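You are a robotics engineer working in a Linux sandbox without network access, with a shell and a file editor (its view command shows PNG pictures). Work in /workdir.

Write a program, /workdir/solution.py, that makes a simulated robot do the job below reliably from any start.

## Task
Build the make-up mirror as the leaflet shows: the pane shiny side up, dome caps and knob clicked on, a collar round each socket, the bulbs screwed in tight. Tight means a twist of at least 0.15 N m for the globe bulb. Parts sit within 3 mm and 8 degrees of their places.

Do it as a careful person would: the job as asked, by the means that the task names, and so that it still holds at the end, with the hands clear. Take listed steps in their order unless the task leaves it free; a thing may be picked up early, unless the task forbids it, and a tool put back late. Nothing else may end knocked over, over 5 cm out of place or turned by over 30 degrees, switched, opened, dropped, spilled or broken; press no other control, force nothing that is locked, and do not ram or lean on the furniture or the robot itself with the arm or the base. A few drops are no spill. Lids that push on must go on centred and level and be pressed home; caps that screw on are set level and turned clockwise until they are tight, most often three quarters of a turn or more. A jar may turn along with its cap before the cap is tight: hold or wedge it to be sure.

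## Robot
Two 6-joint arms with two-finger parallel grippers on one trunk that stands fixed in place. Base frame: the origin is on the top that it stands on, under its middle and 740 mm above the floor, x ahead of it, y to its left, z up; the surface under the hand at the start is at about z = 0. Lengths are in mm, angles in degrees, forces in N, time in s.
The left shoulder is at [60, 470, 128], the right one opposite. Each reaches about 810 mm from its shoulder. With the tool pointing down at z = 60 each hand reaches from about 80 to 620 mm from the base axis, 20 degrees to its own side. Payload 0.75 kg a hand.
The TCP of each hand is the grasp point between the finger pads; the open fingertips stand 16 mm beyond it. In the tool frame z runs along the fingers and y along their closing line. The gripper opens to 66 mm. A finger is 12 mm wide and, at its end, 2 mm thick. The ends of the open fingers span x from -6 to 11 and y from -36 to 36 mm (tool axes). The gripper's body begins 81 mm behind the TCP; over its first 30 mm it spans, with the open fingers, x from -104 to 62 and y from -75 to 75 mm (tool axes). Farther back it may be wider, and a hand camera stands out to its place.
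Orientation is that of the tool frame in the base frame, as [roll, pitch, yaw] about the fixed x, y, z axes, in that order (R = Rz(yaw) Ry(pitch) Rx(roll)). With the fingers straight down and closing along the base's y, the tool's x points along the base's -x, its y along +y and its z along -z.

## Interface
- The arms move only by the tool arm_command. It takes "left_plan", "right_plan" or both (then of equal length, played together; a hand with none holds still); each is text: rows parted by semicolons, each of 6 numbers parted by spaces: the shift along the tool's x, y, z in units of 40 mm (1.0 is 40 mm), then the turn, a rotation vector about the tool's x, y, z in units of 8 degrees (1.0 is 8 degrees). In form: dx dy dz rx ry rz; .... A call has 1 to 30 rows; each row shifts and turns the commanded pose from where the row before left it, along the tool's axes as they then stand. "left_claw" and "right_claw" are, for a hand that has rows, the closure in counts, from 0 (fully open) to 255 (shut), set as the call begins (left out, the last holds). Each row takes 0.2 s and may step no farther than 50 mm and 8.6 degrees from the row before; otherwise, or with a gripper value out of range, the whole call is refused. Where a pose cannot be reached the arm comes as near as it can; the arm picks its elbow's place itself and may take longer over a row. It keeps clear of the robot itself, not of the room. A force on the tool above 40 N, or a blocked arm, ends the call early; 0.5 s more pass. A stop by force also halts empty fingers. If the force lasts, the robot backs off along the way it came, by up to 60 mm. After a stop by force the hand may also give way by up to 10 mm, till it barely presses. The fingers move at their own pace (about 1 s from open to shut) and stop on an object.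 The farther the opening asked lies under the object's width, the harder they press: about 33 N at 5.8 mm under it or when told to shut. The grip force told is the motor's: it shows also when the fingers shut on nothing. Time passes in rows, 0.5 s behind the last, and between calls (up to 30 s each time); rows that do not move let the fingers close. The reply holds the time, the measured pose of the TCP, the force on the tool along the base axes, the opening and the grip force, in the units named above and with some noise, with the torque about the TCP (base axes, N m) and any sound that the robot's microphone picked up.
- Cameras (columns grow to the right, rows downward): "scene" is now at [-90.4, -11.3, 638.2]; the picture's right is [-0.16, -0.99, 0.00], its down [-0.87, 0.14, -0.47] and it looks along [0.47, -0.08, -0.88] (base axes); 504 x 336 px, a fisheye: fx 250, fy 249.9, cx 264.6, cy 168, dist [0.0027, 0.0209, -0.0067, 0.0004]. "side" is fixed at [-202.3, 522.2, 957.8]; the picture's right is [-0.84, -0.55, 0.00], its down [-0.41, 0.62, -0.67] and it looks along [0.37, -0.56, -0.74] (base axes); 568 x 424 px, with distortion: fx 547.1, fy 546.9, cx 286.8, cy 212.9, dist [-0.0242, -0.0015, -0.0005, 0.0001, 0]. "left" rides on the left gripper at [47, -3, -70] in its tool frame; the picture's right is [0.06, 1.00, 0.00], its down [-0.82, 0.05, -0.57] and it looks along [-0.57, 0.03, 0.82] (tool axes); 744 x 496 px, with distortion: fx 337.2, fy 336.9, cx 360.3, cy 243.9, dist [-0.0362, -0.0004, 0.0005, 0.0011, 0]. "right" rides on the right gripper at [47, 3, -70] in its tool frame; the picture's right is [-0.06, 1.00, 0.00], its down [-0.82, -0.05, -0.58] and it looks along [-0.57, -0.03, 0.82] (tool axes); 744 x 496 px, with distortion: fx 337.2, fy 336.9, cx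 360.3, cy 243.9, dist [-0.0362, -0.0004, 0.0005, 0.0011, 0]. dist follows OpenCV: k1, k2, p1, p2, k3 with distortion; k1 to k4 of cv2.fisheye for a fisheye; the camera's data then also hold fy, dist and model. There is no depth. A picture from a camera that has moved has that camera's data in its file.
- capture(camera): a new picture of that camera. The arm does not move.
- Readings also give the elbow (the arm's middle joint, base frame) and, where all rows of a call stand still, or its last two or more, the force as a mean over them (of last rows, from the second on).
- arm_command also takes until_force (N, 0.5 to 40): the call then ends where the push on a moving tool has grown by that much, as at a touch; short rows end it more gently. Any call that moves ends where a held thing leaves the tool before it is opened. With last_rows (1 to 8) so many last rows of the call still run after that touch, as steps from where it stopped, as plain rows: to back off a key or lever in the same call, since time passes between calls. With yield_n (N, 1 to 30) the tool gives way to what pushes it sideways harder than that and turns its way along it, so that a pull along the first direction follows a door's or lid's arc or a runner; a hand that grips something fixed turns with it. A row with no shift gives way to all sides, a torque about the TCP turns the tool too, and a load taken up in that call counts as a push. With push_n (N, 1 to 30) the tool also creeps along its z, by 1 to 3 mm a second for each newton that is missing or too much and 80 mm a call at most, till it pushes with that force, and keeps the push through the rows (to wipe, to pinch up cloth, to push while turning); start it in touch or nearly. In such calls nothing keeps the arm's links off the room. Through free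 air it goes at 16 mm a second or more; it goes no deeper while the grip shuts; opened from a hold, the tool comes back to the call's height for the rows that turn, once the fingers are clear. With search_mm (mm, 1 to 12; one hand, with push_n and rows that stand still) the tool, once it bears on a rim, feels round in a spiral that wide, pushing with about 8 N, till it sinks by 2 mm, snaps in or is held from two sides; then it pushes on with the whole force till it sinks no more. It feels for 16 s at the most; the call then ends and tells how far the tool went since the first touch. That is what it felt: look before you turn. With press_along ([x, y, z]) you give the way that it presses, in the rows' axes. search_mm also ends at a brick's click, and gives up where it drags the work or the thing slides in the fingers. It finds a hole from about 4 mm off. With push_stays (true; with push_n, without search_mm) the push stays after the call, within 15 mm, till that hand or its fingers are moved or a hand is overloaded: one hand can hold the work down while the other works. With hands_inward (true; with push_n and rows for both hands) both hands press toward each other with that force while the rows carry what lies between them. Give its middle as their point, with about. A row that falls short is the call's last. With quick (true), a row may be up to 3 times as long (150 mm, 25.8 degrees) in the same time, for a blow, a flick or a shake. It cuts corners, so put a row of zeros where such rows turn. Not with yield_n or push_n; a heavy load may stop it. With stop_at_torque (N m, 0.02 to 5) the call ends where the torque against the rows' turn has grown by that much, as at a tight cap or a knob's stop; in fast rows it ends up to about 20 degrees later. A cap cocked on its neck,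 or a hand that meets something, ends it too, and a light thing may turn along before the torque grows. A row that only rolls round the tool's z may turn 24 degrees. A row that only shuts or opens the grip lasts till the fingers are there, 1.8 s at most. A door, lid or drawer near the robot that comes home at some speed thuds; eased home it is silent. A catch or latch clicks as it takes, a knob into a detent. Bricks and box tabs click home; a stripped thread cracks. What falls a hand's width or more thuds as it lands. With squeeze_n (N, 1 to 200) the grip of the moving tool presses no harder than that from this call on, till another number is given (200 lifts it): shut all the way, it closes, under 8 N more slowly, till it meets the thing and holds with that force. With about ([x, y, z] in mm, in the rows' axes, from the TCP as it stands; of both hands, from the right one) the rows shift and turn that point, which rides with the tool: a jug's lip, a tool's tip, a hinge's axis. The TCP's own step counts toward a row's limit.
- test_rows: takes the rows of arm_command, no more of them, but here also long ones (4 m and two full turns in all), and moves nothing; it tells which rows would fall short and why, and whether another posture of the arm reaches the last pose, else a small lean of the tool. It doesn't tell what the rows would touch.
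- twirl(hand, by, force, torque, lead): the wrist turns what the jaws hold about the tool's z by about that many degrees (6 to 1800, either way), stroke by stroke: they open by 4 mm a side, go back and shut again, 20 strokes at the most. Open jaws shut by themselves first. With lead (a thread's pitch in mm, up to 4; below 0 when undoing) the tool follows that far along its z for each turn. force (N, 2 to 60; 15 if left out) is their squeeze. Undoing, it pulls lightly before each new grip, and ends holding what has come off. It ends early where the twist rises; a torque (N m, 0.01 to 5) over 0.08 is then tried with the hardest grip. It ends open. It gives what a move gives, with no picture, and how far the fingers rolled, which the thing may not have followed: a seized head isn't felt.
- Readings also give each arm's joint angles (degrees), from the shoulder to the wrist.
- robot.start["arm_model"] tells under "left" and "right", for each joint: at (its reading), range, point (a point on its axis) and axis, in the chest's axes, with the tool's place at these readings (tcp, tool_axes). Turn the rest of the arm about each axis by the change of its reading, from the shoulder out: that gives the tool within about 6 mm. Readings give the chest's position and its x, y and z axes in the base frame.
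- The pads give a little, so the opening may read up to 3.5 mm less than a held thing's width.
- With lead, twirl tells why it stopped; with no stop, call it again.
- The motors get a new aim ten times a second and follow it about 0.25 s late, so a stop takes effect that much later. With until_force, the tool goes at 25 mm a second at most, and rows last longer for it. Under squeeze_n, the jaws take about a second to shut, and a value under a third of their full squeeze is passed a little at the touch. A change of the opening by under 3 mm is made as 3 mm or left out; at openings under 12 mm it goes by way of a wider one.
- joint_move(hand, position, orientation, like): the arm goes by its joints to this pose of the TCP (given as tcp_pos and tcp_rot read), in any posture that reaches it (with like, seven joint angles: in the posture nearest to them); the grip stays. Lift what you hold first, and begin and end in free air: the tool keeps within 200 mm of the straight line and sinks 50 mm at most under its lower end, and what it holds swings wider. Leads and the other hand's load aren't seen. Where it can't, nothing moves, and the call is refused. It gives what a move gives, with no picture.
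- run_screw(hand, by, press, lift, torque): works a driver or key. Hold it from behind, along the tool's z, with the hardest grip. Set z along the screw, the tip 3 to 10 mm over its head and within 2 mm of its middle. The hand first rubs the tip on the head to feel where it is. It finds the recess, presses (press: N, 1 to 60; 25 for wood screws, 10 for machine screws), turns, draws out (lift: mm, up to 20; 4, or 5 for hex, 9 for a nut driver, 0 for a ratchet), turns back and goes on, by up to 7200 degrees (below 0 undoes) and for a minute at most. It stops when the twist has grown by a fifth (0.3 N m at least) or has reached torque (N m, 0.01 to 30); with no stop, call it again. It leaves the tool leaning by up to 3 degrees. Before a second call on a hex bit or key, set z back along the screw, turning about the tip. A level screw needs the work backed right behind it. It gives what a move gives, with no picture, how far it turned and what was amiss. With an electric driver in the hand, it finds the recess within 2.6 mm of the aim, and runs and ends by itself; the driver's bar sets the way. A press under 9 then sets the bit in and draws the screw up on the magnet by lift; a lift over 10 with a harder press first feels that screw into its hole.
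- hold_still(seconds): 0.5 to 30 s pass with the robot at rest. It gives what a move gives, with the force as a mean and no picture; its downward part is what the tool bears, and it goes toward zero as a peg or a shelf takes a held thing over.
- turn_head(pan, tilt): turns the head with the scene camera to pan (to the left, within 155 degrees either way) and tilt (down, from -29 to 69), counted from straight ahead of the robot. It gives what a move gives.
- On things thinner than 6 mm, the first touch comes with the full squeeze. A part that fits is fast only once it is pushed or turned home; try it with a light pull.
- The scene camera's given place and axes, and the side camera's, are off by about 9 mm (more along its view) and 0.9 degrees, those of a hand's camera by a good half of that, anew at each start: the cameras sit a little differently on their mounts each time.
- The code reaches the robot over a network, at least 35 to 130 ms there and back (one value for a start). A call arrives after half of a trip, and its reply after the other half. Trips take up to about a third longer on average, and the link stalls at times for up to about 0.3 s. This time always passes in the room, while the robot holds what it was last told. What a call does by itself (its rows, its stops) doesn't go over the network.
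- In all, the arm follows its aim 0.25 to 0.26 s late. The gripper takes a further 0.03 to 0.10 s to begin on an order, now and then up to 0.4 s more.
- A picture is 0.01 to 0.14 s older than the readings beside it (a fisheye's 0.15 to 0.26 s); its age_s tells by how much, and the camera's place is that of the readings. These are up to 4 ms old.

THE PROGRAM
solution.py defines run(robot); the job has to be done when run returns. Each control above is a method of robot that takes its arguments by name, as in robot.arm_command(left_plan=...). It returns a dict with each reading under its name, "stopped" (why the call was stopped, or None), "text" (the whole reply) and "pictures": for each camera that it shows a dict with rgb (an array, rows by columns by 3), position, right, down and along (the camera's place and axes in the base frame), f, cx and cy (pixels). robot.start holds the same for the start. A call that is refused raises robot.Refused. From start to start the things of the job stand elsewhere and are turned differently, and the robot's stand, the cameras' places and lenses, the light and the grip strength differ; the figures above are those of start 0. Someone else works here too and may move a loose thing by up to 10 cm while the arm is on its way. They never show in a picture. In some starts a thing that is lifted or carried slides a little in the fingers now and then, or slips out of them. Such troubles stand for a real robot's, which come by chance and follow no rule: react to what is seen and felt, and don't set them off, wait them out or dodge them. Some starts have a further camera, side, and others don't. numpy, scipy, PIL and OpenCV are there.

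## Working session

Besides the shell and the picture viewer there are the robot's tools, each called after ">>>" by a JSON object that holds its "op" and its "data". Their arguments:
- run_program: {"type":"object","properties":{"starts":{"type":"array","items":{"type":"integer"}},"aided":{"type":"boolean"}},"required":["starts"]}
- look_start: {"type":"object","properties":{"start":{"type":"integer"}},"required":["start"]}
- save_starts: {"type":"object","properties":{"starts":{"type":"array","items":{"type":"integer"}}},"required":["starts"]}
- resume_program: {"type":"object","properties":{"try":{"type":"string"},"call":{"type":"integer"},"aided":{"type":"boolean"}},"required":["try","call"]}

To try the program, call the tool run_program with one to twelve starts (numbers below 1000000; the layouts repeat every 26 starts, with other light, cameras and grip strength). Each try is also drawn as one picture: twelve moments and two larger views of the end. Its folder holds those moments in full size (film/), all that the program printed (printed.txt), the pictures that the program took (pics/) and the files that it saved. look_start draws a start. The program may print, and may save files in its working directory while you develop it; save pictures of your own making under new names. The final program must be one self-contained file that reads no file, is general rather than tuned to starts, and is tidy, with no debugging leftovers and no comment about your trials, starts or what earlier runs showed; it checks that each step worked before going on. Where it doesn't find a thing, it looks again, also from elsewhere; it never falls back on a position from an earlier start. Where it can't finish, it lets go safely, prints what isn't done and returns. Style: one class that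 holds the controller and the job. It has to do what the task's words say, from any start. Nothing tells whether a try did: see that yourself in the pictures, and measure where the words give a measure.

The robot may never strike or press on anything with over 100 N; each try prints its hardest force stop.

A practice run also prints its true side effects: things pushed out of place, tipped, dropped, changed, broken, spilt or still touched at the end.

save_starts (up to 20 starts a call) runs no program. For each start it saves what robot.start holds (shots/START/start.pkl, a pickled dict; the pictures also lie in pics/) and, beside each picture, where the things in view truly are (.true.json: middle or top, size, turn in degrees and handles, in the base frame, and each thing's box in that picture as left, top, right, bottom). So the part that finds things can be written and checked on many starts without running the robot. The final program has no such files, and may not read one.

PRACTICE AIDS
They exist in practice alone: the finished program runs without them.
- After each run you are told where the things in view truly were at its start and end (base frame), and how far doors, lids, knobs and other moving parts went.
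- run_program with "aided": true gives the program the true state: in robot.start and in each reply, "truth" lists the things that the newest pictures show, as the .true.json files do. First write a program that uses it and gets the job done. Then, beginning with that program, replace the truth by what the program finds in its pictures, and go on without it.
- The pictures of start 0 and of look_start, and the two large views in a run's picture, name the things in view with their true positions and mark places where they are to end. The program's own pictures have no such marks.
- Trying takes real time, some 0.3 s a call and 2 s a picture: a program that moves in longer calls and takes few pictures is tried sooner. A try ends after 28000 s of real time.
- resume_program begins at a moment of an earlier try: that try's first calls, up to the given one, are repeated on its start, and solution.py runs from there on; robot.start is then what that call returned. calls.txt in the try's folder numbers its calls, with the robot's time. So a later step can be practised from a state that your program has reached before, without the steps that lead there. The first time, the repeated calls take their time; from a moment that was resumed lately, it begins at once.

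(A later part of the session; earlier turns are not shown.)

```bash
cd /workdir; cat src/e_parts.py
```

```text
    # ---- Choosing grasps ----

    def best(self, arm, tools, blocks, width, back=(0, 0, 0), up=0, near=None):
        """Costs of tool poses that are reached from a pose `back` along the tool and `up`."""
        q, before = self.joints(arm, tools), self.joints(arm, lifted(tools @ shift(*back), up))
        leeway = self.leeway(arm, q)
        q[~(np.minimum(leeway, self.leeway(arm, before)) > 1).all(1) | (abs(q - before).max(1) > 50)] = np.nan
        cost = self.crowding(arm, q, blocks, width)
        before[~np.isfinite(cost)] = np.nan
        cost += self.crowding(arm, before, blocks, width) / 2 + self.unease(tools)
        strain = np.maximum(8 - leeway, 0) @ (1, 1, 1, 1, 2, 1) / 4 + np.maximum(55 - q[:, 2], 0) / 9 + abs(q[:, 3]) / 60
        return np.nan_to_num(cost + strain, nan=np.inf, posinf=np.inf) + self.effort(arm.q if near is None else near, q) / 4

    @staticmethod
    def grasp_poses(part, width, cramped):
        """Tool poses that hold a part between the fingertips, and the tilt of each; more of them where it is cramped."""
        kind, upright = part.kind, part.pose[2, 2]
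        headings, tilts = bearing(part.pose[:3, 2]) + np.arange(0, 360, 5 if cramped else 10), np.arange(-56, 57, 8)
        if kind is BULB:
            return tool_poses(part.pose[:3, 3], (3.8, 0, 7), headings, tilts, (0, -15, 15, -30, 30) if cramped else (0,))
        if abs(upright) < 0.85:
            return tool_poses(carry(part.pose, (0, 0, 9.5)), (3.8, 0, 11.7), headings[0] + np.array([0, 180]), tilts)
        foot = carry(part.pose, (0, 0, kind.height * (upright < 0)))
        tools, tilts = tool_poses(foot, (3.8, 0, 11.7), headings, tilts, (0, -10, 10) if cramped else (0,))
        tools[:, 2, 3] += foot[2] + (3 if kind is COLLAR or cramped else 4.5) - fingers_lowest(tools, width)
        return tools, tilts

    def grasps(self, arm, part, to_fit, cramped=False):
        """The best grasp at each tilt, as records of cost, tool pose, opening and the part's pose in the tool."""
        width = min(2 * part.kind.radius + (9 if cramped else 20), OPEN_WIDTH)
        tools, tilts = self.grasp_poses(part, width, cramped)
        blocks, extra = self.obstacles(skip=part), abs(tilts) / (12 if part.kind is COLLAR else 25)
        if part.kind is BULB:
            blocks += part_blocks(BULB, part.pose)[1:]
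            base = -(inv(tools) @ part.pose)[:, :3, 2]
            slant, askew = np.degrees(np.arctan2(base[:, 0], base[:, 2])), abs(base[:, 1])
            extra = np.where(askew < (0.55 if cramped else 0.35), extra, np.inf)
            if to_fit or lean_of(part.pose) < 30:
                extra = np.where((slant > 26) & (slant < 60) & (askew < 0.35), abs(slant - 38) / 8 + 8 * askew, np.inf)
        cost = np.full(len(tools), np.inf)
        tried = np.isfinite(extra)
        if tried.any():
            cost[tried] = extra[tried] + self.best(arm, tools[tried], blocks, width, (0, 0, -HOVER))
            cost[np.isnan(self.joints(arm, lifted(tools, 25))).any(1)] = np.inf
        picks = [np.where(tilts == tilt, cost, np.inf).argmin() for tilt in set(tilts[np.isfinite(cost)])]
        return sorted((Record(arm=arm, part=part, cost=cost[i], tool=tools[i], width=width, grip=inv(tools[i]) @ part.pose)
                       for i in picks), key=lambda grasp: grasp.cost)

    def open_seats(self, kind):
        return [seat for seat in range(len(kind.seats))
                if not any(part.kind is kind and part.seat == seat for part in self.fitted)]

    def insertion(self, arm, part, grip, near=None):
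        """The best open seat and the tool pose with the part in it; None if the arm reaches none with this grip."""
        if grip[2, 2] > -0.45:
            return None
        kind, blocks, places = part.kind, self.obstacles(skip=part), []
        strays = [obstacle for other in self.loose if other is not part for obstacle in part_blocks(other.kind, other.pose)]
        for seat in self.open_seats(kind):
            point = self.on_frame(kind.seats[seat], kind.seated + THREAD_LENGTH * (kind is BULB))
            if not strays or distance_to(strays, point[None])[0] > kind.radius + 1:
                tools = placements(grip, point, 0)
                cost = self.best(arm, tools, blocks, 2 * kind.radius + 10, up=kind.entry - kind.seated + 20, near=near)
                places.append(Record(cost=cost.min(), tool=tools[cost.argmin()], seat=seat))
        return cheapest(places)

    def direct_plan(self, arm, part, limit=np.inf):
        """The best grasp from which the same arm can fit the part; None if there is none under the limit."""
        best = None
        for grasp in self.grasps(arm, part, True)[:8]:
            if grasp.cost < limit:
                place = self.insertion(arm, part, grasp.grip, self.joints(arm, grasp.tool))
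                if place and grasp.cost + place.cost < limit:
                    limit = grasp.cost + place.cost
                    best = Record(cost=limit, grasp=grasp, lay=None)
        return best

    @staticmethod
    def resting_lean(kind, grip):
        """Bulbs are laid down lying; other parts upright if the grip allows it, and else on their side."""
        return LYING_LEAN if kind is BULB else 90 * (grip[2, 2] > -0.62)

    def resting_places(self, arm, part, lean):
        """Free places on the table where this arm may lay a part, for itself or the other arm to fit it from there."""
        kind, blocks, places = part.kind, self.obstacles(skip=part), []
        spots = np.array([(x, y, 8) for x in range(90, 600, 20) for y in range(-600, 601, 20)], float)
        room = distance_to(blocks, spots) - kind.radius
        usual = tool_poses(np.zeros(3), (3.8, 0, 7 if kind is BULB else 19.5), [0], (32, 44, 56) if kind is BULB else (0, 20, 40))[0]
        takers = [taker for taker in self.arms if any(self.insertion(taker, part, inv(tool)) for tool in usual)]
        for taker in takers or [arm]:
            reach = np.array([norm(spots[:, :2] - each.base[:2, 3], axis=1) for each in (arm, taker)])
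            awkward = np.maximum(reach - 480, 0).sum(0) / 80 + np.maximum(300 - reach, 0).sum(0) / 40 + 30 / np.maximum(room, 1)
            awkward += norm(spots - self.frame[:3, 3], axis=1) / 1000
            awkward[room < 16] = np.inf
            for _ in range(7):
                if np.isfinite(awkward.min()):
                    spot = spots[awkward.argmin()]
                    awkward[norm(spots - spot, axis=1) < 55] = np.inf
                    outward = bearing(spot - taker.base[:3, 3])
                    for turn in range(90, 271, 20) if lean else (0,):
                        M = pose(spin(2, outward + turn) @ spin(1, lean), (spot[0], spot[1], kind.radius if lean else 0))
                        if kind is not BULB or distance_to(blocks, carry(M, [(0, 0, -32), (0, 0, -55)])).min() > 24:
                            places.append(Record(arm=taker, kind=kind, pose=M, onward=None))
        return places

    def onward_cost(self, place):
        """What it takes to fit a part from a resting place, at once or after laying it down once more."""
        plan = self.direct_plan(place.arm, place)
        if plan:
            return plan.cost
        return DEAD_END - 2 * min(len(self.grasps(place.arm, place, False)), 10)

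    def laying(self, arm, part, grip, places, near=None, steeper=0):
        """The best tool pose in which to lay a held part down at one of these places, with what fitting costs from there.

        steeper: by so much a bulb stands up on its base when it is let go.
        """
        blocks, lays = self.obstacles(skip=part), []
        for place in places:
            lean = lean_of(place.pose) - steeper
            tools = placements(grip, place.pose[:3, 3], lean)
            if lean:
                turn = bearing(place.pose[:3, 2]) - bearing(tools[0, :3, :3] @ grip[:3, 2])
                tools = placements(grip, place.pose[:3, 3], lean, [turn])
            width = 2 * part.kind.radius + 10
            drop = max(1.5 - fingers_lowest(tools[0], width), 0.8 * BULB_LENGTH * np.radians(steeper))
            cost = self.best(arm, lifted(tools, drop), blocks, width, up=40, near=near) + drop ** 2 / 8
            lays.append(Record(cost=cost.min(), tool=lifted(tools[cost.argmin()], drop), place=place))
        lays = sorted((lay for lay in lays if np.isfinite(lay.cost)), key=lambda lay: lay.cost)
        known, self.loose = self.loose, [other for other in self.loose if other is not part]
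        for lay in lays:
            if lay.place.onward is None:
                lay.place.onward = self.onward_cost(lay.place)
            lay.cost += lay.place.onward
        self.loose = known
        return cheapest(lays)

    def relay_plan(self, parts, cramped):
        """The best way to move a part to where an arm can take it and fit it."""
        plans, places = [], {}
        for part in parts:
            for arm in self.arms:
                for grasp in self.grasps(arm, part, False, cramped)[:6 if part.pose[2, 2] > 0.85 else 15]:
                    if grasp.cost + RELAY_COST < min((plan.cost for plan in plans), default=np.inf):
                        key = arm.name, self.resting_lean(part.kind, grasp.grip)
                        places[key] = places.get(key) or self.resting_places(arm, part, key[1])
                        lay = self.laying(arm, part, grasp.grip, places[key], self.joints(arm, grasp.tool))
                        if lay:
                            plans.append(Record(cost=grasp.cost + lay.cost + RELAY_COST, grasp=grasp, lay=lay))
        return cheapest(plans)

    def plan(self, kind):
        """Which part of a kind to take next and how, and where to lay it down if it has to change hands or grips.

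        Parts on or beside the frame come first, since what is fitted later would be in the way of taking them.
        """
        parts = [part for part in self.loose if part.kind is kind]
        if not parts:
            raise RuntimeError("a %s is not to be found" % kind.name)
        away = distance_to([block(self.frame, FRAME_HALF, 200)], np.array([part.pose[:3, 3] for part in parts]))
        for reach in 0, 90 if kind is BULB else 0, np.inf:
            group, best = [part for part, distance in zip(parts, away) if distance < reach], None
            for part, arm in itertools.product(group, self.arms):
                best = self.direct_plan(arm, part, best.cost if best else np.inf) or best
            if best is None or best.cost > RELAY_COST + 6:
                best = cheapest([plan for plan in (best, self.relay_plan(group, False)) if plan])
            best = best or self.relay_plan(group, True)
            if best and (best.cost < 16 or reach == np.inf):
                return best
        raise RuntimeError("no way is found to take a %s and fit it" % kind.name)

    # ---- Handling the small parts ----

    def track(self, view, kind, starts, spread, pivot=None):
        """The best fit of a part from several starts, trying no more once one fits well."""
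        tries = []
        for start in starts:
            tries.append(self.fit_part(view, kind, start, spread, pivot))
            if tries[-1].share > 0.8:
                break
        return best_fit(tries)

    def find_again(self, view, part):
        """The record of a loose part, renewed from a close view."""
        kind, part.doubt = part.kind, np.inf
        self.observe(view)
        for new in self.loose:
            if new.kind is kind and new.doubt < 500 and norm((new.pose - part.pose)[:3, 3]) < 25:
                return new
        if any(other is part for other in self.loose):
            starts = [pose(at=step * view.pose[:3, 1]) @ part.pose for step in (0, 3, -3)]
            seen = self.fit_bulb(view, part.pose[:3, 3]) if kind is BULB else self.track(view, kind, starts, (4, 4, 2, 5, 5, 0))
            if seen.share > 0.6 and seen.whole > 0.4:
                part.pose, part.doubt = seen.pose, 500
                return part
        self.forget(part)
        raise RuntimeError("the %s is no longer where it was" % kind.name)

    def pick(self, grasp):
        """Look at the part from close by, take it and lift it; false if it lies otherwise than the plan had it."""
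        arm, tool, kind = grasp.arm, grasp.tool, grasp.part.kind
        width, planned = grasp.width, grasp.part.pose
        self.park(self.other(arm))
        self.travel(arm, self.joints(arm, tool @ shift(0, 0, -HOVER)), width)
        part = self.find_again(self.look(arm), grasp.part)
        tool = pose(at=(part.pose - planned)[:3, 3]) @ tool
        crowding = self.crowding(arm, self.joints(arm, tool[None]), self.obstacles(skip=part), width, margin=0)[0]
        if crowding == np.inf or part.pose[:3, 2] @ planned[:3, 2] < np.cos(np.radians(9)):
            return False
        point = carry(inv(tool), part.pose[:3, 3])
        self.settle(arm, tool @ shift(0, 0, -20), point, 2.5, 4)
        self.settle(arm, tool, point, 1.3)
        grip = inv(self.tool(arm)) @ part.pose
        self.set_fingers(arm, 0, squeeze_n=FULL_SQUEEZE)
        self.forget(part)
        if not self.holds(arm, kind):
            closed_to = arm.width
            self.set_fingers(arm, width)
            raise RuntimeError("the fingers closed to %.0f mm, not on the %s" % (closed_to, kind.name))
        if kind is not BULB:
            grip[:3, :3] = turn_onto(grip[:3, 2], unit(grip[:3, 2] * (1, 0, 1))) @ grip[:3, :3]
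        grip[1, 3] -= carry(grip, (0, 0, 0 if kind is BULB else 8))[1]
        arm.held = Record(kind=kind, grip=grip, tries=0)
        self.rise(arm, 55)
        return True

    @staticmethod
    def holds(arm, kind):
        return abs(arm.width - (2 * kind.radius if kind else PANE_THICKNESS) + 1.5) < (4.5 if kind else 2.5)

    def measure_grip(self, arm, view):
        """Find how the held part lies in the fingers now; gives the pieces of its body."""
        kind = arm.held.kind
        if not self.holds(arm, kind):
            raise RuntimeError("the %s has slipped out" % kind.name)
        start = view.tool @ arm.held.grip
        pivot = pose(view.tool[:3, :3], carry(start, (0, 0, 0 if kind is BULB else 8)))
        slides = [(0, 0, 0), (0, 0, 4), (4, 0, 0), (-4, 0, 0), (0, 12, 0), (0, -12, 0), (0, 0, -4), (0, 0, 8)]
        slides += [(0, turn, 0) for turn in (25, -25, 40, -40, 60, -60)]
        starts = [pivot @ pose(spin(1, turn), (x, 0, z)) @ inv(pivot) @ start for x, turn, z in slides]
        seen = self.track(view, kind, starts, (3, 0.7, 3, 6, 10, 6) if kind is BULB else (2, 0.5, 2, 1, 4, 0), pivot)
        if seen.share < 0.5:
            raise RuntimeError("the %s is not seen well in the fingers" % kind.name)
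        arm.held.grip = inv(view.tool) @ seen.pose
        return self.bodies(view, kind, seen.pose)

    def aim(self, arm, place):
        """Measure both the frame and the grip over a seat, and give the tool pose with the part at the seat's entry."""
        kind, view = arm.held.kind, self.look(arm)
        frame = self.measure_frame(view, self.measure_grip(arm, view))
        R = turn_onto(place.tool[:3, :3] @ arm.held.grip[:3, 2], frame[:3, 2]) @ place.tool[:3, :3]
        return pose(R, carry(frame, np.r_[kind.seats[place.seat], kind.entry]) - R @ arm.held.grip[:3, 3])

    def let_go(self, arm):
        self.set_fingers(arm, 2 * arm.held.kind.radius + 12)
        arm.held = None
        self.rise(arm, HOVER)

    def click(self, arm, point):
        """Push down harder and harder until a snap is heard, and let up again.

        Each joint is led by just what it gives, so that the tool neither leans nor pushes sideways.
        """
        leads = forward(arm.q - np.outer(CLICK_FORCES, joint_give(arm.q + arm.offset, point)))[0]
        lowest, step = carry(self.tool(arm), point)[2] - 6, 0
        while not self.snapped and step + 1 < len(leads) and carry(self.tool(arm), point)[2] > lowest:
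            if self.command(arm, rows_between(leads[step:step + 2]) + [np.zeros(6)] * 2)["stopped"]:
                return
            step += 1
        self.command(arm, rows_between(leads[step::-1]) + [np.zeros(6)])

    def hover(self, arm, tool):
        """Joint angles with the held part over its seat, drawn back so that it hides as little of the seat as may be."""
        kind, grip = arm.held.kind, arm.held.grip
        above = lifted(tool, kind.entry + 20 - (tool @ grip)[2, 3])
        back = -unit(above[:3, 0] * (1, 1, 0)) * kind.radius * (kind is not BULB)
        q = self.joints(arm, pose(at=np.outer((1, 0.5, 0), back)) @ above)
        free = np.isfinite(self.crowding(arm, q, self.obstacles(), arm.width))
        return q[free.argmax() if free.any() else -1]

    def insert(self, arm, place):
        """Feel the held part into its seat and let go of it; caps and the knob are pressed until they click.

        A part that has turned in the fingers is kept for a new plan.
        """
        kind = arm.held.kind
        bottom, clicks = kind.seated + THREAD_LENGTH * (kind is BULB), kind is CAP or kind is KNOB
        self.travel(arm, self.hover(arm, place.tool))
        entry = self.aim(arm, place)
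        turn = norm(untwist(inv(entry) @ self.tool(arm))[3:])
        if turn > 10:
            return
        if turn > 4:
            self.travel(arm, self.hover(arm, entry))
            entry = self.aim(arm, place)

        def offset():
            return (self.load_pose(arm) - entry @ arm.held.grip)[:3, 3]

        self.snapped = False
        for aside in PECKS:
            aimed = pose(at=aside) @ entry
            self.glide(arm, lifted(aimed, 9))
            self.settle(arm, lifted(aimed, 1.8), arm.held.grip[:3, 3], 0.5, 1)
            self.glide(arm, lifted(aimed, -2), pace=0.05)
            self.press(arm, 3, 8)
            if offset()[2] < -2.5:
                break
        else:
            self.press(arm, 4, 5, search_mm=4)
        if bottom + 3 < kind.entry + offset()[2] < kind.entry - 2.5:
            self.press(arm, 4, 12)
        entered = kind.entry + offset()[2] < kind.engaged and norm(offset()[:2]) < (9 if kind is BULB else 5)
        if entered and clicks:
            self.click(arm, arm.held.grip[:3, 3])
        if not self.snapped and (not entered or clicks and norm(offset()[:2]) > 4):
            raise RuntimeError("the %s does not enter its seat" % kind.name)
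        part = self.note_fitted(kind, place.seat, bottom)
        part.done = clicks and self.snapped
        self.let_go(arm)
        if kind is not BULB and not part.done:
            self.inspect(arm, self.look(arm), part)

    def inspect(self, arm, view, part):
        """See how a part lies that was left at its seat. It is done, or gets pressed home, or counts as loose again."""
        kind = part.kind
        frame = self.measure_frame(view, self.bodies(view, kind, self.seat_pose(part)))
        home = frame @ shift(*kind.seats[part.seat], kind.seated)
        seen = best_fit([fit(view, lambda v, M: body_traces(v, M, kind), lifted(home, up), (0.5, 0.5, 2, 1, 1, 0), (6, 4, 3, 2))
                         for up in (0, 3, 6)])
        off = carry(inv(home), seen.pose[:3, 3]) if seen.share > 0.6 and seen.count > 15 else np.full(3, np.inf)
        part.tries += 1
        if norm(off[:2]) < 2.5 and lean_of(seen.pose) < 6:
            if off[2] < 2.5 if kind is COLLAR else off[2] < 0.8 and part.tries > 1:
                part.done = True
                return
            if kind is not COLLAR and off[2] < kind.engaged - kind.seated + 1 and part.tries < 3:
                return self.push_home(arm, part, carry(home, (0, 0, off[2] + kind.height)))
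        leans = [pose(spin(2, yaw) @ spin(1, lean)) for lean in (15, 30) for yaw in range(0, 360, 45)]
        starts = [lifted(home, up) @ shift(0, 0, 8) @ M @ shift(0, 0, -8) for M in [np.eye(4)] + leans
                  for up in np.linspace(0, kind.entry - kind.seated, 3)]
        seen = self.track(view, kind, starts, (3, 3, 3, 6, 6, 0))
        if seen.share > 0.65 and seen.whole > 0.4:
            self.loose.append(Record(kind=kind, pose=seen.pose, doubt=500))
        elif part.tries < 4 and overlap(view, home, kind, (view.masks[kind.colour] - 0.3) * (view.hidden == 0)) >= 0:
            raise RuntimeError("it is not clear whether the %s is home" % kind.name)
        self.unfit(part)
        raise RuntimeError("the %s is not home in its seat" % kind.name)

    def note_fitted(self, kind, seat, height):
        self.fitted.append(Record(kind=kind, seat=seat, height=height, done=False, tries=0))
        return self.fitted[-1]

    def unfit(self, part):
        self.fitted = [other for other in self.fitted if other is not part]

    def push_home(self, arm, part, top):
        """Press on the top of a cap or the knob with the shut fingertips."""
        tip = FINGER_CORNERS.mean(0)
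        tools, tilts = tool_poses(top + (0, 0, 3), tip, range(0, 360, 15), range(-24, 37, 6))
        cost = self.best(arm, tools, self.obstacles(skip=part), 0, up=20) + abs(tilts) / 6
        if cost.min() == np.inf:
            raise RuntimeError("the %s cannot be pressed from above" % part.kind.name)
        tool = tools[cost.argmin()]
        lowest = min(FINGER_CORNERS * (1, 0, 1), key=lambda corner: tool[2, :3] @ corner)
        tool = tool @ pose(at=tip - lowest)
        self.travel(arm, self.joints(arm, lifted(tool, 20)), 0)
        self.settle(arm, tool, lowest, 0.7, 1.5)
        self.snapped = False
        self.press(arm, 3, 4)
        self.click(arm, lowest)
        part.done = self.snapped
        self.rise(arm, 30)

    def laying_held(self, arm, places):
        for steeper in (0, 14, 28) if arm.held.kind is BULB else (0,):
            lay = self.laying(arm, arm.held, arm.held.grip, places, steeper=steeper)
            if lay:
                return lay
        return None

    def lay_down(self, arm, lay):
        """Set the held part down on the table, once the place is seen to be free and the grip to be fit for it."""
        kind, target = arm.held.kind, lay.place.pose
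        self.travel(arm, self.joints(arm, lifted(lay.tool, 40)))
        view = self.look(arm)
        self.observe(self.hiding(view, self.measure_grip(arm, view), 6))
        lay = self.laying_held(arm, [lay.place])
        if lay is None or distance_to(self.obstacles(), target[None, :3, 3])[0] < kind.radius + 6:
            raise RuntimeError("the %s cannot be laid down here" % kind.name)
        self.travel(arm, self.joints(arm, lifted(lay.tool, 25)))
        self.settle(arm, lifted(lay.tool, 7), arm.held.grip[:3, 3], 3, 2)
        self.press(arm, 1.5, 6)
        laid = pose(target[:3, :3], np.r_[self.load_pose(arm)[:2, 3], target[2, 3]])
        self.loose.append(Record(kind=kind, pose=laid, doubt=1000))
        self.let_go(arm)
        self.observe(self.look(arm))
```

```bash
cd /workdir; cat src/f_bulbs.py src/z_job.py
```

```text
    # ---- Screwing the bulbs in ----

    def upright(self, arm, point):
        """Joint angles with the fingers round a globe at this point, leaning as little as the reach allows."""
        tools, leans = tool_poses(point, GLOBE_GRIP, range(0, 360, 15), np.arange(-20, 21))
        q = self.joints(arm, tools)
        leeway = self.leeway(arm, q)[:, :5].min(1)
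        q[~(leeway > 1)] = np.nan
        return q[np.where(leeway > 1, abs(leans) - leeway / 100, np.inf).argmin()]

    def screwing_stance(self, part):
        """The arm that can turn a bulb best, and the least and most roll of its wrist for a stroke.

        A leaning hand makes short strokes, over which the slope of its closing line hardly changes.
        """
        rolls, stances = np.arange(-160, 161, 10), []
        for arm in self.arms:
            q = np.c_[np.tile(self.upright(arm, self.seat_pose(part)[:3, 3])[:5], (len(rolls), 1)), rolls]
            free, tools = np.isfinite(self.crowding(arm, q, self.obstacles(skip=part), 58)), self.tool(arm, q)
            slope = np.degrees(tools[:, 2, 1])
            for i, j in itertools.combinations(range(len(rolls)), 2):
                if j - i > 4 and free[i:j + 1].all() and np.ptp(slope[i:j + 1]) < 4.5:
                    cost = 180 - lean_of(tools[0]) + 100 / (j - i) + max(55 - q[0, 2], 0) / 9 + self.effort(arm.q, q).min() / 4
                    stances.append(Record(cost=cost, arm=arm, least=rolls[i], most=rolls[j]))
        if not stances:
            raise RuntimeError("no hand has room to turn the bulb")
        return cheapest(stances)

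    def measure_globe(self, arm, part):
        """Where the globe of a bulb in a socket is; its height is recorded."""
        view = self.look(arm)
        frame = self.measure_frame(view)
        start = frame @ shift(*SOCKETS[part.seat], part.height)
        seen = best_fit([fit(view, body_traces, lifted(start, up), (2, 2, 4, 0, 0, 0), (10, 6, 3, 2, 2)) for up in (0, -4, -8, 4)])
        if seen.share < 0.5 or norm((seen.pose - start)[:2, 3]) > 12:
            self.look_for_bulb(arm, part)
            raise RuntimeError("the bulb is not seen to stand in its socket")
        part.height = carry(inv(frame), seen.pose[:3, 3])[2]
        return seen.pose[:3, 3]

    def look_for_bulb(self, arm, part):
        """See from farther off whether a bulb stands in its socket or has fallen; in doubt the socket counts as taken."""
        globe = self.seat_pose(part)[:3, 3]
        self.rise(arm, 40)
        view = self.look_at(arm, globe, 300)
        self.unfit(part)
        self.observe(view, True)
        if self.lacks(BULB) and sample(view.masks["white"], project(view, ring(12, globe))[None]).mean() > 0.5:
            self.fitted.append(part)

    def roll(self, arm, to, step, lead=0, **options):
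        turn = to - arm.q[5]
        count = int(abs(turn) / step) + 1
        return self.command(arm, np.tile((0, 0, lead * turn / 360 / 40 / count, 0, 0, turn / 8 / count), (count, 1)), **options)

    def tighten(self, arm):
        """Turn on in small steps; true once the bulb resists with the twist that makes it tight."""
        for _ in range(15):
            if arm.q[5] > arm.range[1, 5] - 3:
                break
            reply = self.command(arm, np.array([(0, 0, 0, 0, 0, 1.5 / 8)] + [np.zeros(6)] * 2))
            if -self.tool(arm)[:3, 2] @ reply[arm.name + "_ft_torque"] > TIGHT:
                return True
        return False

    def grip_globe(self, arm, squeeze):
        self.set_fingers(arm, 0, squeeze_n=squeeze)
        self.set_fingers(arm, 0)
        return self.holds(arm, BULB)

    def screw_in(self, part):
        """Take a bulb that stands in its socket from above, and turn it stroke by stroke until it is tight.

        One that has jammed before it was home is turned back first.
        """
        stance = self.screwing_stance(part)
        arm, first = stance.arm, stance.most if part.tries else stance.least

        def around(globe):
            return np.r_[self.upright(arm, globe)[:5], first]

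        self.park(self.other(arm))
        self.travel(arm, around(self.seat_pose(part)[:3, 3] + (0, 0, HOVER)), OPEN_WIDTH)
        self.settle(arm, self.tool(arm, around(self.measure_globe(arm, part) + (0, 0, 12))), GLOBE_GRIP, 2.5, 4)
        self.settle(arm, self.tool(arm, around(self.measure_globe(arm, part))), GLOBE_GRIP, 0.6, 1.5, BEARING_DOWN)
        if part.tries and self.grip_globe(arm, 25):
            self.roll(arm, stance.least, 12, THREAD_PITCH)
        tight, squeeze = False, 12
        for _ in range(int(1500 / (stance.most - stance.least)) + 2):
            if not self.grip_globe(arm, squeeze):
                break
            if self.roll(arm, stance.most, 12, THREAD_PITCH, stop_at_torque=0.15)["stopped"]:
                tight, squeeze = self.tighten(arm), squeeze + 8
            self.set_fingers(arm, 56)
            if tight:
                break
            self.roll(arm, stance.least, 23)
        self.rise(arm, 30, OPEN_WIDTH)
        self.measure_globe(arm, part)
        self.rise(arm, 25)
        part.done, part.tries = tight and part.height < BULB.seated + 2.5, part.tries + tight
        if not part.done:
            raise RuntimeError("the bulb is not yet screwed home")

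    # ---- The job ----

    def prepare(self):
        """Find the large things, calibrate both arms and look the table over."""
        for arm in self.arms:
            self.park(arm)
        if not self.left.calibrated:
            self.find_large_things()
        for arm in self.arms:
            if not arm.calibrated:
                self.calibrate(arm)
                if self.rack is not None and arm is self.nearest_arm(self.rack[:3, 3]):
                    self.glance(arm, self.rack[:3, 3], 330)
                self.survey(arm)
                self.park(arm)

    def search(self, places, everywhere):
        """Look for missing parts at these places, and then over the whole table, each time from other sides."""
        turn = (90, -90, 0)[self.searches % 3]
        for place in places:
            arm = self.nearest_arm(place)
            if self.missing():
                self.park(self.other(arm))
                self.glance(arm, place, 330, True, turn if everywhere else None)
        for arm in self.arms if everywhere else []:
            if self.missing():
                self.park(self.other(arm))
                self.survey(arm, True, turn)
        self.searches += everywhere

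    def frame_places(self):
        return [self.on_frame((x, 0), BOARD_TOP) for x in (-110, 110)]

    def unfinished(self, kind):
        return len(kind.seats) - sum(part.kind is kind and part.done for part in self.fitted)

    def fit_next(self, kind):
        """Take one step toward fitting all parts of a kind."""
        arm, lay = self.holder(), None
        if arm is None:
            for part in self.fitted:
                if not part.done:
                    return self.finish(part)
            if not any(part.kind is kind for part in self.loose) and self.searches < 6:
                self.search(self.frame_places(), True)
            plan = self.plan(kind)
            arm, lay = plan.grasp.arm, plan.lay
            if not self.pick(plan.grasp):
                return
        arm.held.tries += 1
        place = None if lay or arm.held.tries > 4 else self.insertion(arm, arm.held, arm.held.grip)
        if place:
            self.insert(arm, place)
        else:
            self.lay_down(arm, lay or self.place_to_lay(arm))

    def finish(self, part):
        if part.kind is BULB:
            return self.screw_in(part)
        point = self.seat_pose(part)[:3, 3]
        arm = self.nearest_arm(point)
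        self.park(self.other(arm))
        self.inspect(arm, self.look_at(arm, point, 190, (60, 50, 70, 40)), part)

    def place_to_lay(self, arm):
        held = arm.held
        for lean in sorted({self.resting_lean(held.kind, held.grip), LYING_LEAN if held.kind is BULB else 90}):
            lay = self.laying_held(arm, self.resting_places(arm, held, lean))
            if lay:
                return lay
        raise RuntimeError("no place is found to lay the %s down" % held.kind.name)

    def put_away(self):
        arm = self.holder()
        if arm.held.kind is None:
            self.return_pane(arm)
        else:
            self.lay_down(arm, self.place_to_lay(arm))

    def recover(self):
        """After a trouble: get clear, see what is still held, find the frame if it has moved, and look for what is lost."""
        arm = self.busy
        place = self.tool(arm)[:3, 3]
        if arm.held and not self.holds(arm, arm.held.kind):
            arm.held = None
        if place[2] < 200:
            self.rise(arm, 40)
        if self.frame_in_doubt:
            self.find_frame_again(self.other(self.holder()) if self.holder() else self.nearest_arm(self.frame[:3, 3]))
        if self.holder() is None and self.right.calibrated:
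            self.search([place * (1, 1, 0)] + self.frame_places(), False)

    def attempt(self, step):
        """Run a step. If it goes wrong, say so and keep later plans away from where the hand was."""
        try:
            step()
            return True
        except (RuntimeError, self.robot.Refused) as trouble:
            print(trouble)
            self.shunned.append(self.tool(self.busy))
            return False

    def persist(self, step, done, tries):
        """Repeat a step until it is done; false if that takes too many tries."""
        for _ in range(tries):
            if not done() and not self.attempt(step):
                self.attempt(self.recover)
        return done()

    def build(self):
        going = self.persist(self.prepare, lambda: self.right.calibrated, 4)
        going = going and self.persist(self.fit_pane, lambda: self.pane_fitted, 14)
        for kind in KINDS:
            going = going and self.persist(lambda: self.fit_next(kind), lambda: not self.unfinished(kind), 5 * len(kind.seats) + 12)
        self.persist(self.put_away, lambda: self.holder() is None, 3)
        for arm in self.arms:
            self.attempt(lambda: self.park(arm))
        left = ["the pane"] * (not self.pane_fitted) + ["%d %s" % (self.unfinished(kind), kind.name) for kind in KINDS
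                                                        if self.unfinished(kind)]
        print("Not fitted: " + ", ".join(left) if left else "The mirror is built.")


def run(robot):
    MirrorBuilder(robot).build()
```

```bash
cd /workdir; cat src/g_pane.py; cat dev/tail.py exp/full.py dev/ck.py dev/p2.py
```

```text
    # ---- The pane ----

    def find_pane(self):
        """Look at the pane from above and fit its outline."""
        expected = self.pane if self.pane is not None else self.rest
        if expected is None:
            self.find_large_things()
            raise RuntimeError("the pane is not to be seen")
        arm = self.nearest_arm(expected[:3, 3])
        self.park(self.other(arm))
        view = self.look_at(arm, expected[:3, 3], 340)
        self.observe(view)
        around = self.hiding(view, map(block_points, self.frame_blocks()[:1]), 1)
        rough = search_from_above(around, 1 - 2 * view.masks["green"], REST_TOP + PANE_THICKNESS, PANE_HALF,
                                  bearing(expected[:3, 0]) + np.arange(-45, 45, 5))[0]
        starts = [M @ pose(spin(2, turn)) for M in (expected, lifted(rough, REST_TOP)) for turn in (0, 90)]
        seen = max((fit(view, pane_traces, start, (20, 20, 1, 0, 0, 5), (24, 16, 10, 6, 4, 2, 2)) for start in starts),
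                   key=lambda result: result.count)
        if seen.share < 0.6 or seen.whole < 0.4:
            raise RuntimeError("the pane is not where it was")
        self.pane = self.rest = seen.pose

    @staticmethod
    def taking_poses(hold, pane):
        """Before the pane, with a finger under its edge, and with the fingers about to close on the tilted pane."""
        edge = pane @ hold.edge
        before, under = (pane_hold(edge @ shift(x, 0, -5), hold.slew, hold.flip, 24, OPEN_WIDTH) for x in (-45, 0))
        return np.array([before, under, pane_hold(hinged(edge, hold.half + 42, 16), hold.slew, hold.flip)])

    def over_pins(self, hold, height):
        """The pane's pose, tilted, with its far holes this high over the standoffs."""
        seat = self.frame @ pose(spin(2, hold.turn), np.r_[PANE_SEAT, STANDOFF_TOP + height])
        return hinged(seat @ hold.edge, hold.span, hold.tilt) @ inv(hold.edge)

    def leaving_poses(self, hold):
        """Openings and tool poses that let the pane's near edge slide down the lower finger."""
        edge = self.frame @ pose(spin(2, hold.turn), np.r_[PANE_SEAT, STANDOFF_TOP]) @ hold.edge
        height = min(hold.span * np.sin(np.radians(hold.tilt)), 29)
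        return [(width, pane_hold(edge @ shift(x, 0, z), hold.slew, hold.flip, tilt, width, depth))
                for width, x, z, tilt, depth in ((22, 2, height, 30, 28), (42, 1, 16, 42, 24), (42, -26, 16, 42, 24))]

    def carrying_way(self, arm, grip, start, end):
        """Joint angles that take the pane up, across and down, clear of things; None if there is no such way."""
        blocks, inward = self.obstacles(skip="pane"), unit((arm.base - end)[:3, 3] * (1, 1, 0))
        for up, back in itertools.product((35, 20, 60), (0, 30, 60)):
            top = max(start[2, 3], end[2, 3]) + up
            above = [lifted(M, top - M[2, 3]) for M in (start, end)]
            corners = [start, above[0]] + [pose(at=back * inward) @ M for M in above if back] + [above[1], end]
            way = np.vstack([self.line(arm, a, b) for a, b in zip(corners, corners[1:])])
            if abs(np.diff(way, axis=0)).max() < 20:
                if self.gaps(arm, way[4:], blocks, PANE_THICKNESS, Record(kind=None, grip=grip)).min() > 3:
                    return way
        return None

    def pane_holds(self, arm, slews, places):
        """Ways to hold the pane by an edge, to lift it off its rest and to lower it on the pins, with their costs."""
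        blocks, holds = self.obstacles(skip="pane"), []
        for side, along, slew, flip in itertools.product(range(4), places, slews, (-1, 1)):
            half = PANE_HALF[side % 2]
            hold = Record(arm=arm, edge=pose(spin(2, 90 * side)) @ shift(-half, along, 0), half=half, span=2 * half - 19,
                          slew=slew, flip=flip)
            hold.grip = inv(pane_hold(hold.edge, slew, flip))
            off_balance = abs(hold.grip[0, 3] - 4)
            taking = self.taking_poses(hold, self.pane)
            if off_balance > 45 or np.isnan(self.joints(arm, taking)).any():
                continue
            cost = self.best(arm, taking, blocks, OPEN_WIDTH, up=30).mean() + off_balance / 12 + abs(slew) / 30
            for turn, tilt in itertools.product((0, 180), (10, 13, 16)) if np.isfinite(cost) else []:
                way = Record(**vars(hold), turn=turn, tilt=tilt)
                tool = self.over_pins(way, 7) @ inv(way.grip)
                way.cost = cost + tilt / 3 + self.best(arm, tool[None], blocks, PANE_THICKNESS, up=30)[0]
                for width, tool in self.leaving_poses(way) if np.isfinite(way.cost) else []:
                    way.cost += self.best(arm, tool[None], blocks, width, up=15)[0] / 3
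                holds += [way] * int(np.isfinite(way.cost))
        return holds

    def pane_plan(self):
        for slews, places in (range(-45, 46, 15), (0, -20, 20, -38, 38)), (range(-50, 51, 5), range(-48, 49, 8)):
            holds = [hold for arm in self.arms for hold in self.pane_holds(arm, slews, places)]
            for hold in sorted(holds, key=lambda hold: hold.cost):
                ends = self.taking_poses(hold, self.pane)[-1], self.over_pins(hold, 30) @ inv(hold.grip)
                if self.carrying_way(hold.arm, hold.grip, *ends) is not None:
                    return hold
        raise RuntimeError("no way is found to take the pane to the frame")

    def take_pane(self, hold):
        arm = hold.arm
        self.park(self.other(arm))
        self.travel(arm, self.joints(arm, lifted(self.taking_poses(hold, self.pane)[0], 30)), OPEN_WIDTH)
        seen = fit(self.look(arm), pane_traces, self.pane, (3, 3, 2, 0.2, 0.2, 0.7), (14, 8, 4, 2, 2))
        if seen.share < 0.5:
            raise RuntimeError("the pane is not where it was")
        self.pane = self.rest = flat(seen.pose, seen.pose[2, 3])
        before, under, closing = self.taking_poses(hold, self.pane)
        self.settle(arm, before, (0, 0, 0), 3, 1.5)
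        self.glide(arm, under, pace=0.25)
        self.settle(arm, closing, (0, 0, 0), 2)
        self.set_fingers(arm, 0, squeeze_n=FULL_SQUEEZE)
        if not self.holds(arm, None):
            self.leave_pane(arm, before, under)
            raise RuntimeError("the fingers did not close on the pane")
        arm.held, self.pane = Record(kind=None, grip=hold.grip, hold=hold, tries=0), None

    def carry_pane(self, arm, goal):
        way = self.carrying_way(arm, arm.held.grip, self.tool(arm), goal)
        if way is None:
            raise RuntimeError("there is no free way to carry the pane")
        self.drive(arm, way, pace=0.4)

    def return_pane(self, arm):
        """Lay the held pane back on its rest."""
        hold = arm.held.hold
        slid = hold.grip @ inv(arm.held.grip)
        before, under, closing = self.taking_poses(hold, self.rest)
        self.park(self.other(arm))
        self.carry_pane(arm, lifted(closing @ slid, 15))
        self.settle(arm, closing @ slid, (0, 0, 0), 3, 2)
        arm.held, self.pane = None, self.rest
        self.leave_pane(arm, before, under)

    def leave_pane(self, arm, before, under):
        self.set_fingers(arm, OPEN_WIDTH)
        self.glide(arm, under, pace=0.2)
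        self.glide(arm, before)
        self.rise(arm, 40)

    def measure_pane(self, arm, view):
        """Find the held pane against the frame in the other hand's view; gives its pose."""
        if not self.holds(arm, None):
            raise RuntimeError("the pane has slipped out")
        tool, start = self.tool(arm), self.load_pose(arm)
        view = self.hiding(view, [ball(radius, carry(tool, point)) for *point, radius in gripper_balls(arm.width)], 8)
        seen = fit(view, pane_traces, start, (8, 8, 4, 0.03, 0.03, 3), (20, 14, 8, 5, 3, 2, 2), start)
        if seen.share < 0.45 or seen.whole < 0.3:
            raise RuntimeError("the pane is not seen well in the fingers")
        outline = carry(seen.pose, np.c_[np.sign(HOLES) * PANE_HALF, np.zeros(4)])
        frame = self.measure_frame(view, [outline])
        arm.held.grip = inv(tool) @ self.frame @ inv(frame) @ seen.pose
        return self.load_pose(arm)

    def set_pane(self, arm):
        """Thread the far holes on their pins while the other hand's camera watches, then let the near edge down."""
        hold, watcher = arm.held.hold, self.other(arm)
        self.carry_pane(arm, self.over_pins(hold, 30) @ inv(arm.held.grip))
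        far = HOLES[carry(inv(hold.edge), np.c_[HOLES, np.zeros(4)])[:, 0] > hold.half]
        far = np.c_[far, np.zeros(2)]
        pins = PIN_TOP - STANDOFF_TOP
        self.pane = self.load_pose(arm)
        try:
            view = self.look_at(watcher, carry(self.over_pins(hold, pins), far.mean(0) * 0.5), 300)
        finally:
            self.pane = None
        for height in pins + 10, pins + 3, pins + 3, pins + 3, pins + 3:
            off = carry(self.measure_pane(arm, view), far) - carry(self.over_pins(hold, pins + 3), far)
            if norm(off[:, :2], axis=1).max() < 0.9 and abs(off[:, 2]).max() < 2:
                break
            self.settle(arm, self.over_pins(hold, height) @ inv(arm.held.grip), carry(arm.held.grip, far.mean(0)), 0.5, 1)
            view = self.look(watcher)
        for _ in range(2):
            self.glide(arm, self.over_pins(hold, pins - 8) @ inv(arm.held.grip), pace=0.05)
        off = carry(self.measure_pane(arm, self.look(watcher)), far) - carry(self.over_pins(hold, pins), far)
        if norm(off[:, :2], axis=1).max() > 3 or off[:, 2].mean() > -1:
            raise RuntimeError("the pane's holes have missed the pins")
        arm.held, self.pane = None, self.frame @ shift(*PANE_SEAT, STANDOFF_TOP)
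        for width, tool in self.leaving_poses(hold):
            self.set_fingers(arm, width)
            self.glide(arm, tool, pace=0.2)
        self.rise(arm, 40)
        self.park(watcher)

    def inspect_pane(self):
        """Look at the pane on the frame; it is fitted if all its holes are down on their studs."""
        arm = self.nearest_arm(self.pane[:3, 3])
        self.park(self.other(arm))
        view = self.look_at(arm, self.on_frame(PANE_SEAT, STANDOFF_TOP), 330, (60, 70, 50, 80, 40))
        seat = self.measure_frame(view) @ shift(*PANE_SEAT, STANDOFF_TOP)
        down = fit(view, pane_traces, seat, (1, 1, 0, 0, 0, 0.5), (5, 3, 2, 2))
        free = best_fit([fit(view, pane_traces, lifted(seat, up), (4, 4, 6, 3, 3, 2), (14, 8, 5, 3, 2, 2)) for up in (0, 7, 14)])
        seen = free if free.count > 1.1 * down.count else down
        if seen.share < 0.55:
            raise RuntimeError("the pane is not seen on the frame")
        holes = np.c_[HOLES, np.zeros(4)]
        if norm(carry(seen.pose, holes) - carry(seat, holes), axis=1).max() > 4:
            raise RuntimeError("the pane is not down on its standoffs")
        self.pane_fitted = True

    def fit_pane(self):
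        """Take one step toward fitting the pane."""
        arm = self.holder()
        if arm and arm.held.tries < 3:
            arm.held.tries += 1
            self.set_pane(arm)
        elif arm:
            self.return_pane(arm)
        elif self.pane is not None and self.pane[2, 3] > STANDOFF_TOP - 5:
            self.inspect_pane()
        else:
            self.find_pane()
            self.take_pane(self.pane_plan())

import pickle, time as _time, traceback, os
np.set_printoptions(precision=2, suppress=True, linewidth=200)
cv2.setNumThreads(1)
class Rec:
    def __init__(s, robot):
        s.r = robot; s.start = robot.start; s.Refused = robot.Refused; s.n = 0; s.time = robot.start['time']; s.pics = 0
        s.f = open('log.pkl', 'wb'); s.dump(('start', {}, robot.start))
    def dump(s, e):
        n, k, r = e; r = dict(r)
        if r.get('pictures'): r['pictures'] = {c: dict(p, rgb=cv2.imencode('.png', p['rgb'], [cv2.IMWRITE_PNG_COMPRESSION, 1])[1] if n == 'start' else None) for c, p in r['pictures'].items()}
        pickle.dump((n, k, r), s.f); s.f.flush()
    def __getattr__(s, n):
        f = getattr(s.r, n)
        def g(**k):
            try: r = f(**k)
            except s.Refused as e:
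                s.dump((n, k, dict(refused=str(e)))); raise
            s.n += 1; s.time = r.get('time', s.time); s.pics += n == 'capture'; s.last = r; s.dump((n, k, r)); return r
        return g
def state(b):
    d = {k: v for k, v in vars(b).items() if k != 'robot'}
    return d
def checkpoint(b, name, log=None):
    class P(pickle.Pickler):
        def persistent_id(s, o):
            for i, k in enumerate(KINDS):
                if o is k: return i
    P(open(name + '.ck', 'wb')).dump(state(b)); log('checkpoint', name) if log else say(b, 'checkpoint', name)
def restore(b, path):
    class U(pickle.Unpickler):
        def persistent_load(s, i): return KINDS[i]
    vars(b).update(U(open(path, 'rb')).load())
def say(b, *a):
    print('[%d c%d p%d]' % (b.robot.time, b.robot.n, b.robot.pics), *a, flush=True)
def parts(b):
    return ' '.join('%s(%.0f,%.0f,%.0f%s)' % (p.kind.name[:4], *p.pose[:3, 3], '|%.0f' % lean_of(p.pose) if lean_of(p.pose) > 1 else '') for p in sorted(b.loose, key=lambda p: p.kind.name))
def brief(b, arm, r):
    import re
    t = [l for l in r['text'].split('\n') if not re.match(r'(left|right)[_ ](tcp|force|ft|grip|grasp|joint|elbow|mean)|chest|head|time', l)]
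    return 'F %s w %.1f %s' % (np.array(r.get(arm.name + '_mean force', r[arm.name + '_force'])), arm.width, ' '.join(t)[:260])
def where(b, arm, seat):
    return carry(b.tool(arm), arm.held.grip[:3, 3]) - b.on_frame(arm.held.kind.seats[seat])
def resumed(robot, path):
    b = object.__new__(MirrorBuilder); restore(b, '/workdir/runs/' + path + '.ck'); b.robot = Rec(robot)
    b.left, b.right = b.arms
    b.read(robot.start if 'left_tcp_pos' in robot.start else robot.hold_still(seconds=0.5)); return b
class Abort(Exception): pass
MAX_TROUBLES = [14, 2600]
def traced(b):
    """Write a trace of the steps into trace.txt; print only troubles."""
    global print
    import builtins
    T = open('trace.txt', 'w'); B = MirrorBuilder
    def log(*a): builtins.print('[%d c%d]' % (b.robot.time, b.robot.n), *a, file=T, flush=True)
    told = {}
    def print(*a, **k):
        log('!!', *a); key = str(a[0])[:40]; told[key] = told.get(key, 0) + 1
        if told[key] <= 2: builtins.print('[c%d]' % b.robot.n, *[str(x)[:90] for x in a], flush=True)
        if sum(told.values()) > MAX_TROUBLES[0] or b.robot.time > MAX_TROUBLES[1]: checkpoint(b, 'abort', log); raise Abort()
    def wrap(name, text):
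        f = getattr(B, name)
        def g(s, *a, **k):
            r = f(s, *a, **k)
            try: log(name, text(r, *a, **k))
            except Exception as e: log(name, 'log error', repr(e))
            return r
        setattr(B, name, g)
    def rel(arm):
        p = b.load_pose(arm)[:3, 3]
        if arm.held.kind is None: return p
        d = [p - b.on_frame(x) for x in arm.held.kind.seats]; return min(d, key=norm)
    tl = lambda T_: 180 - lean_of(T_)
    wrap('plan', lambda r, kind: '%s %s at %s lean %.0f tilt %.0f cost %.1f %s' % (kind.name, r.grasp.arm.name, r.grasp.part.pose[:3, 3].round(), lean_of(r.grasp.part.pose), tl(r.grasp.tool), r.cost, 'relay %s' % r.lay.place.pose[:3, 3] if r.lay else ''))
    wrap('pick', lambda r, g: '%s w %.1f' % (r, g.arm.width))
    wrap('measure_grip', lambda r, arm, v: '%s %s' % (arm.held.grip[:3, 3], arm.held.grip[:3, 2]))
    wrap('measure_frame', lambda r, *a: '%s %.2f' % (r[:3, 3], bearing(r[:3, 0])))
    wrap('track', lambda r, v, kind, *a: 'n %d share %.2f z %.1f lean %.1f' % (r.count, r.share, r.pose[2, 3], lean_of(r.pose)))
    wrap('settle', lambda r, arm, goal, point, *a: carry(b.tool(arm), point) - carry(goal, point))
    wrap('press', lambda r, arm, f, n, **k: '%s %s %s %s' % (f, k or '', rel(arm) if arm.held else b.tool(arm)[:3, 3], brief(b, arm, r)))
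    wrap('click', lambda r, arm, p: '%s %s' % (b.snapped, rel(arm) if arm.held else b.tool(arm)[:3, 3]))
    wrap('measure_globe', lambda r, arm, part: '%s h %.1f' % (r - b.on_frame(SOCKETS[part.seat]), part.height))
    wrap('roll', lambda r, arm, *a, **k: '%.0f %s tz %.2f' % (arm.q[5], r['stopped'] and r['stopped'][:50], r[arm.name + '_ft_torque'][2]))
    wrap('tighten', lambda r, arm: '%s %.1f %s' % (r, arm.q[5], b.robot.last[arm.name + '_ft_torque']))
    wrap('screwing_stance', lambda r, part: '%s seat %d cost %.1f %d..%d' % (r.arm.name, part.seat, r.cost, r.least, r.most))
    wrap('inspect', lambda r, arm, v, part: '%s %d done %s' % (part.kind.name, part.seat, part.done))
    wrap('insert', lambda r, arm, place: 'DONE seat %d' % place.seat); wrap('screw_in', lambda r, part: 'DONE')
    wrap('find_frame_again', lambda r, arm: '%s %.1f' % (b.frame[:3, 3], bearing(b.frame[:3, 0])))
    wrap('find_pane', lambda r: '%s %.1f' % (b.pane[:3, 3], bearing(b.pane[:3, 0])))
    wrap('pane_plan', lambda h: 'side %.0f t %.0f slew %d flip %d turn %d tilt %d c %.1f' % (bearing(h.edge[:3, 0]), inv(h.edge)[1, 3], h.slew, h.flip, h.turn, h.tilt, h.cost))
    wrap('take_pane', lambda r, h: 'w %.1f' % h.arm.width)
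    wrap('measure_pane', lambda r, arm, v: 'grip change %s far holes %s F %s' % (untwist(inv(arm.held.hold.grip) @ arm.held.grip), np.array([h_ - s_ for h_ in carry(r, np.c_[HOLES, np.zeros(4)]) for s_ in [min((b.on_frame(x) for x in STUDS), key=lambda s_: norm(s_ - h_))] if h_[2] < r[2, 3]]).ravel(), b.robot.last.get(arm.name + '_force')))
    wrap('inspect_pane', lambda r: 'DONE')
    wrap('search', lambda r, *a: parts(b)); wrap('prepare', lambda r: parts(b))
    wrap('calibrate', lambda r, arm: '%s %s %s' % (arm.name, untwist(inv(arm.shoulder) @ arm.base), arm.offset))
    f = B.persist; count = [0]
    def persist(s, *a, **k):
        checkpoint(b, 'step%d' % count[0], log); count[0] += 1
        return f(s, *a, **k)
    B.persist = persist
    return log
def run(robot):
    b = MirrorBuilder(Rec(robot)); traced(b)
    try: b.build()
    except Abort: pass
    except Exception: traceback.print_exc()
import sys,types,pickle,time; sys.path[:0]=['/workdir/tmp','/workdir']
m=types.ModuleType('m'); exec(compile(open('/workdir/mirror.py').read()+'\n'+open('/workdir/dev/tail.py').read(),'mirror.py','exec'),vars(m))
globals().update({k:v for k,v in vars(m).items() if not k.startswith('__')})
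def get(path):
    b=object.__new__(m.MirrorBuilder); m.restore(b,'/workdir/runs/'+path+'.ck'); b.left,b.right=b.arms; return b
tilt=lambda T:180-lean_of(T)
from ck import *
import glob,os,copy
cv2.setNumThreads(1)
np.set_printoptions(precision=1,suppress=True,linewidth=200)
def layout(L):
    for f in sorted(glob.glob('/workdir/runs/0*_start*/step1.ck'),reverse=True):
        r=f.split('/')[-2]
        if int(r[:3])>=17 and int(r.split('start')[1])%26==L:
            b=get(r+'/step1')
            if b.right.calibrated:
                for k,v in vars(m.MirrorBuilder(type('R',(),dict(start=pickle.load(open('/workdir/shots/0/start.pkl','rb'))))())).items():
                    if not hasattr(b,k): setattr(b,k,v)
                return b
    import p1
    w=p1.world(L); b=object.__new__(m.MirrorBuilder); vars(b).update(vars(w))
    for p in b.loose: p.kind=next(k for k in KINDS if k.name==p.kind.name)
    return b
def simulate(b,kinds=KINDS,stop=False):
    out=''
    b.pane_fitted=True; b.place_frame(b.frame)
    for kind in kinds:
        out+=' |'
        for i in range(16):
            if not b.open_seats(kind) or not any(p.kind is kind for p in b.loose): break
            for a in b.arms: a.q=a.home.copy()
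            try: p=b.plan(kind)
            except RuntimeError:
                out+=' FAIL%s seats%s'%([tuple(map(int,x.pose[:2,3])) for x in b.loose if x.kind is kind],b.open_seats(kind))
                if stop: return out
                break
            g=p.grasp; b.forget(g.part); a=g.arm; a.q=b.joints(a,g.tool)
            if p.lay: b.loose.append(Record(kind=g.part.kind,pose=p.lay.place.pose,doubt=500)); out+=' %s>'%(a.name[0])+('%.0f(%.0f,%.0f)'%(p.cost,*g.part.pose[:2,3]) if p.cost>18 else '')
            else:
                pl=b.insertion(a,g.part,g.grip); r=Record(kind=kind,seat=pl.seat,height=kind.seated,done=True,tries=0); out+=' %s%.0f'%(a.name[0],p.cost)+('(%.0f,%.0f)'%tuple(g.part.pose[:2,3]) if p.cost>14 else ''); b.fitted.append(r)
                if kind is BULB:
                    try: r.height=99; st=b.screwing_stance(r); t=tilt(b.tool(st.arm,b.upright(st.arm,b.seat_pose(r)[:3,3]))); out+='/%d'%t*bool(t>2)+('' if st.most-st.least==320 else '[%d]'%(st.most-st.least)); r.height=91
                    except RuntimeError: out+='/NOSCREW'
    return out
if __name__=='__main__':
  for s in map(int,sys.argv[1:]):
    b=layout(s); t=time.time(); print('%d n%d'%(s,len(b.loose)),simulate(b),'%.0fs'%(time.time()-t),flush=True)
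```

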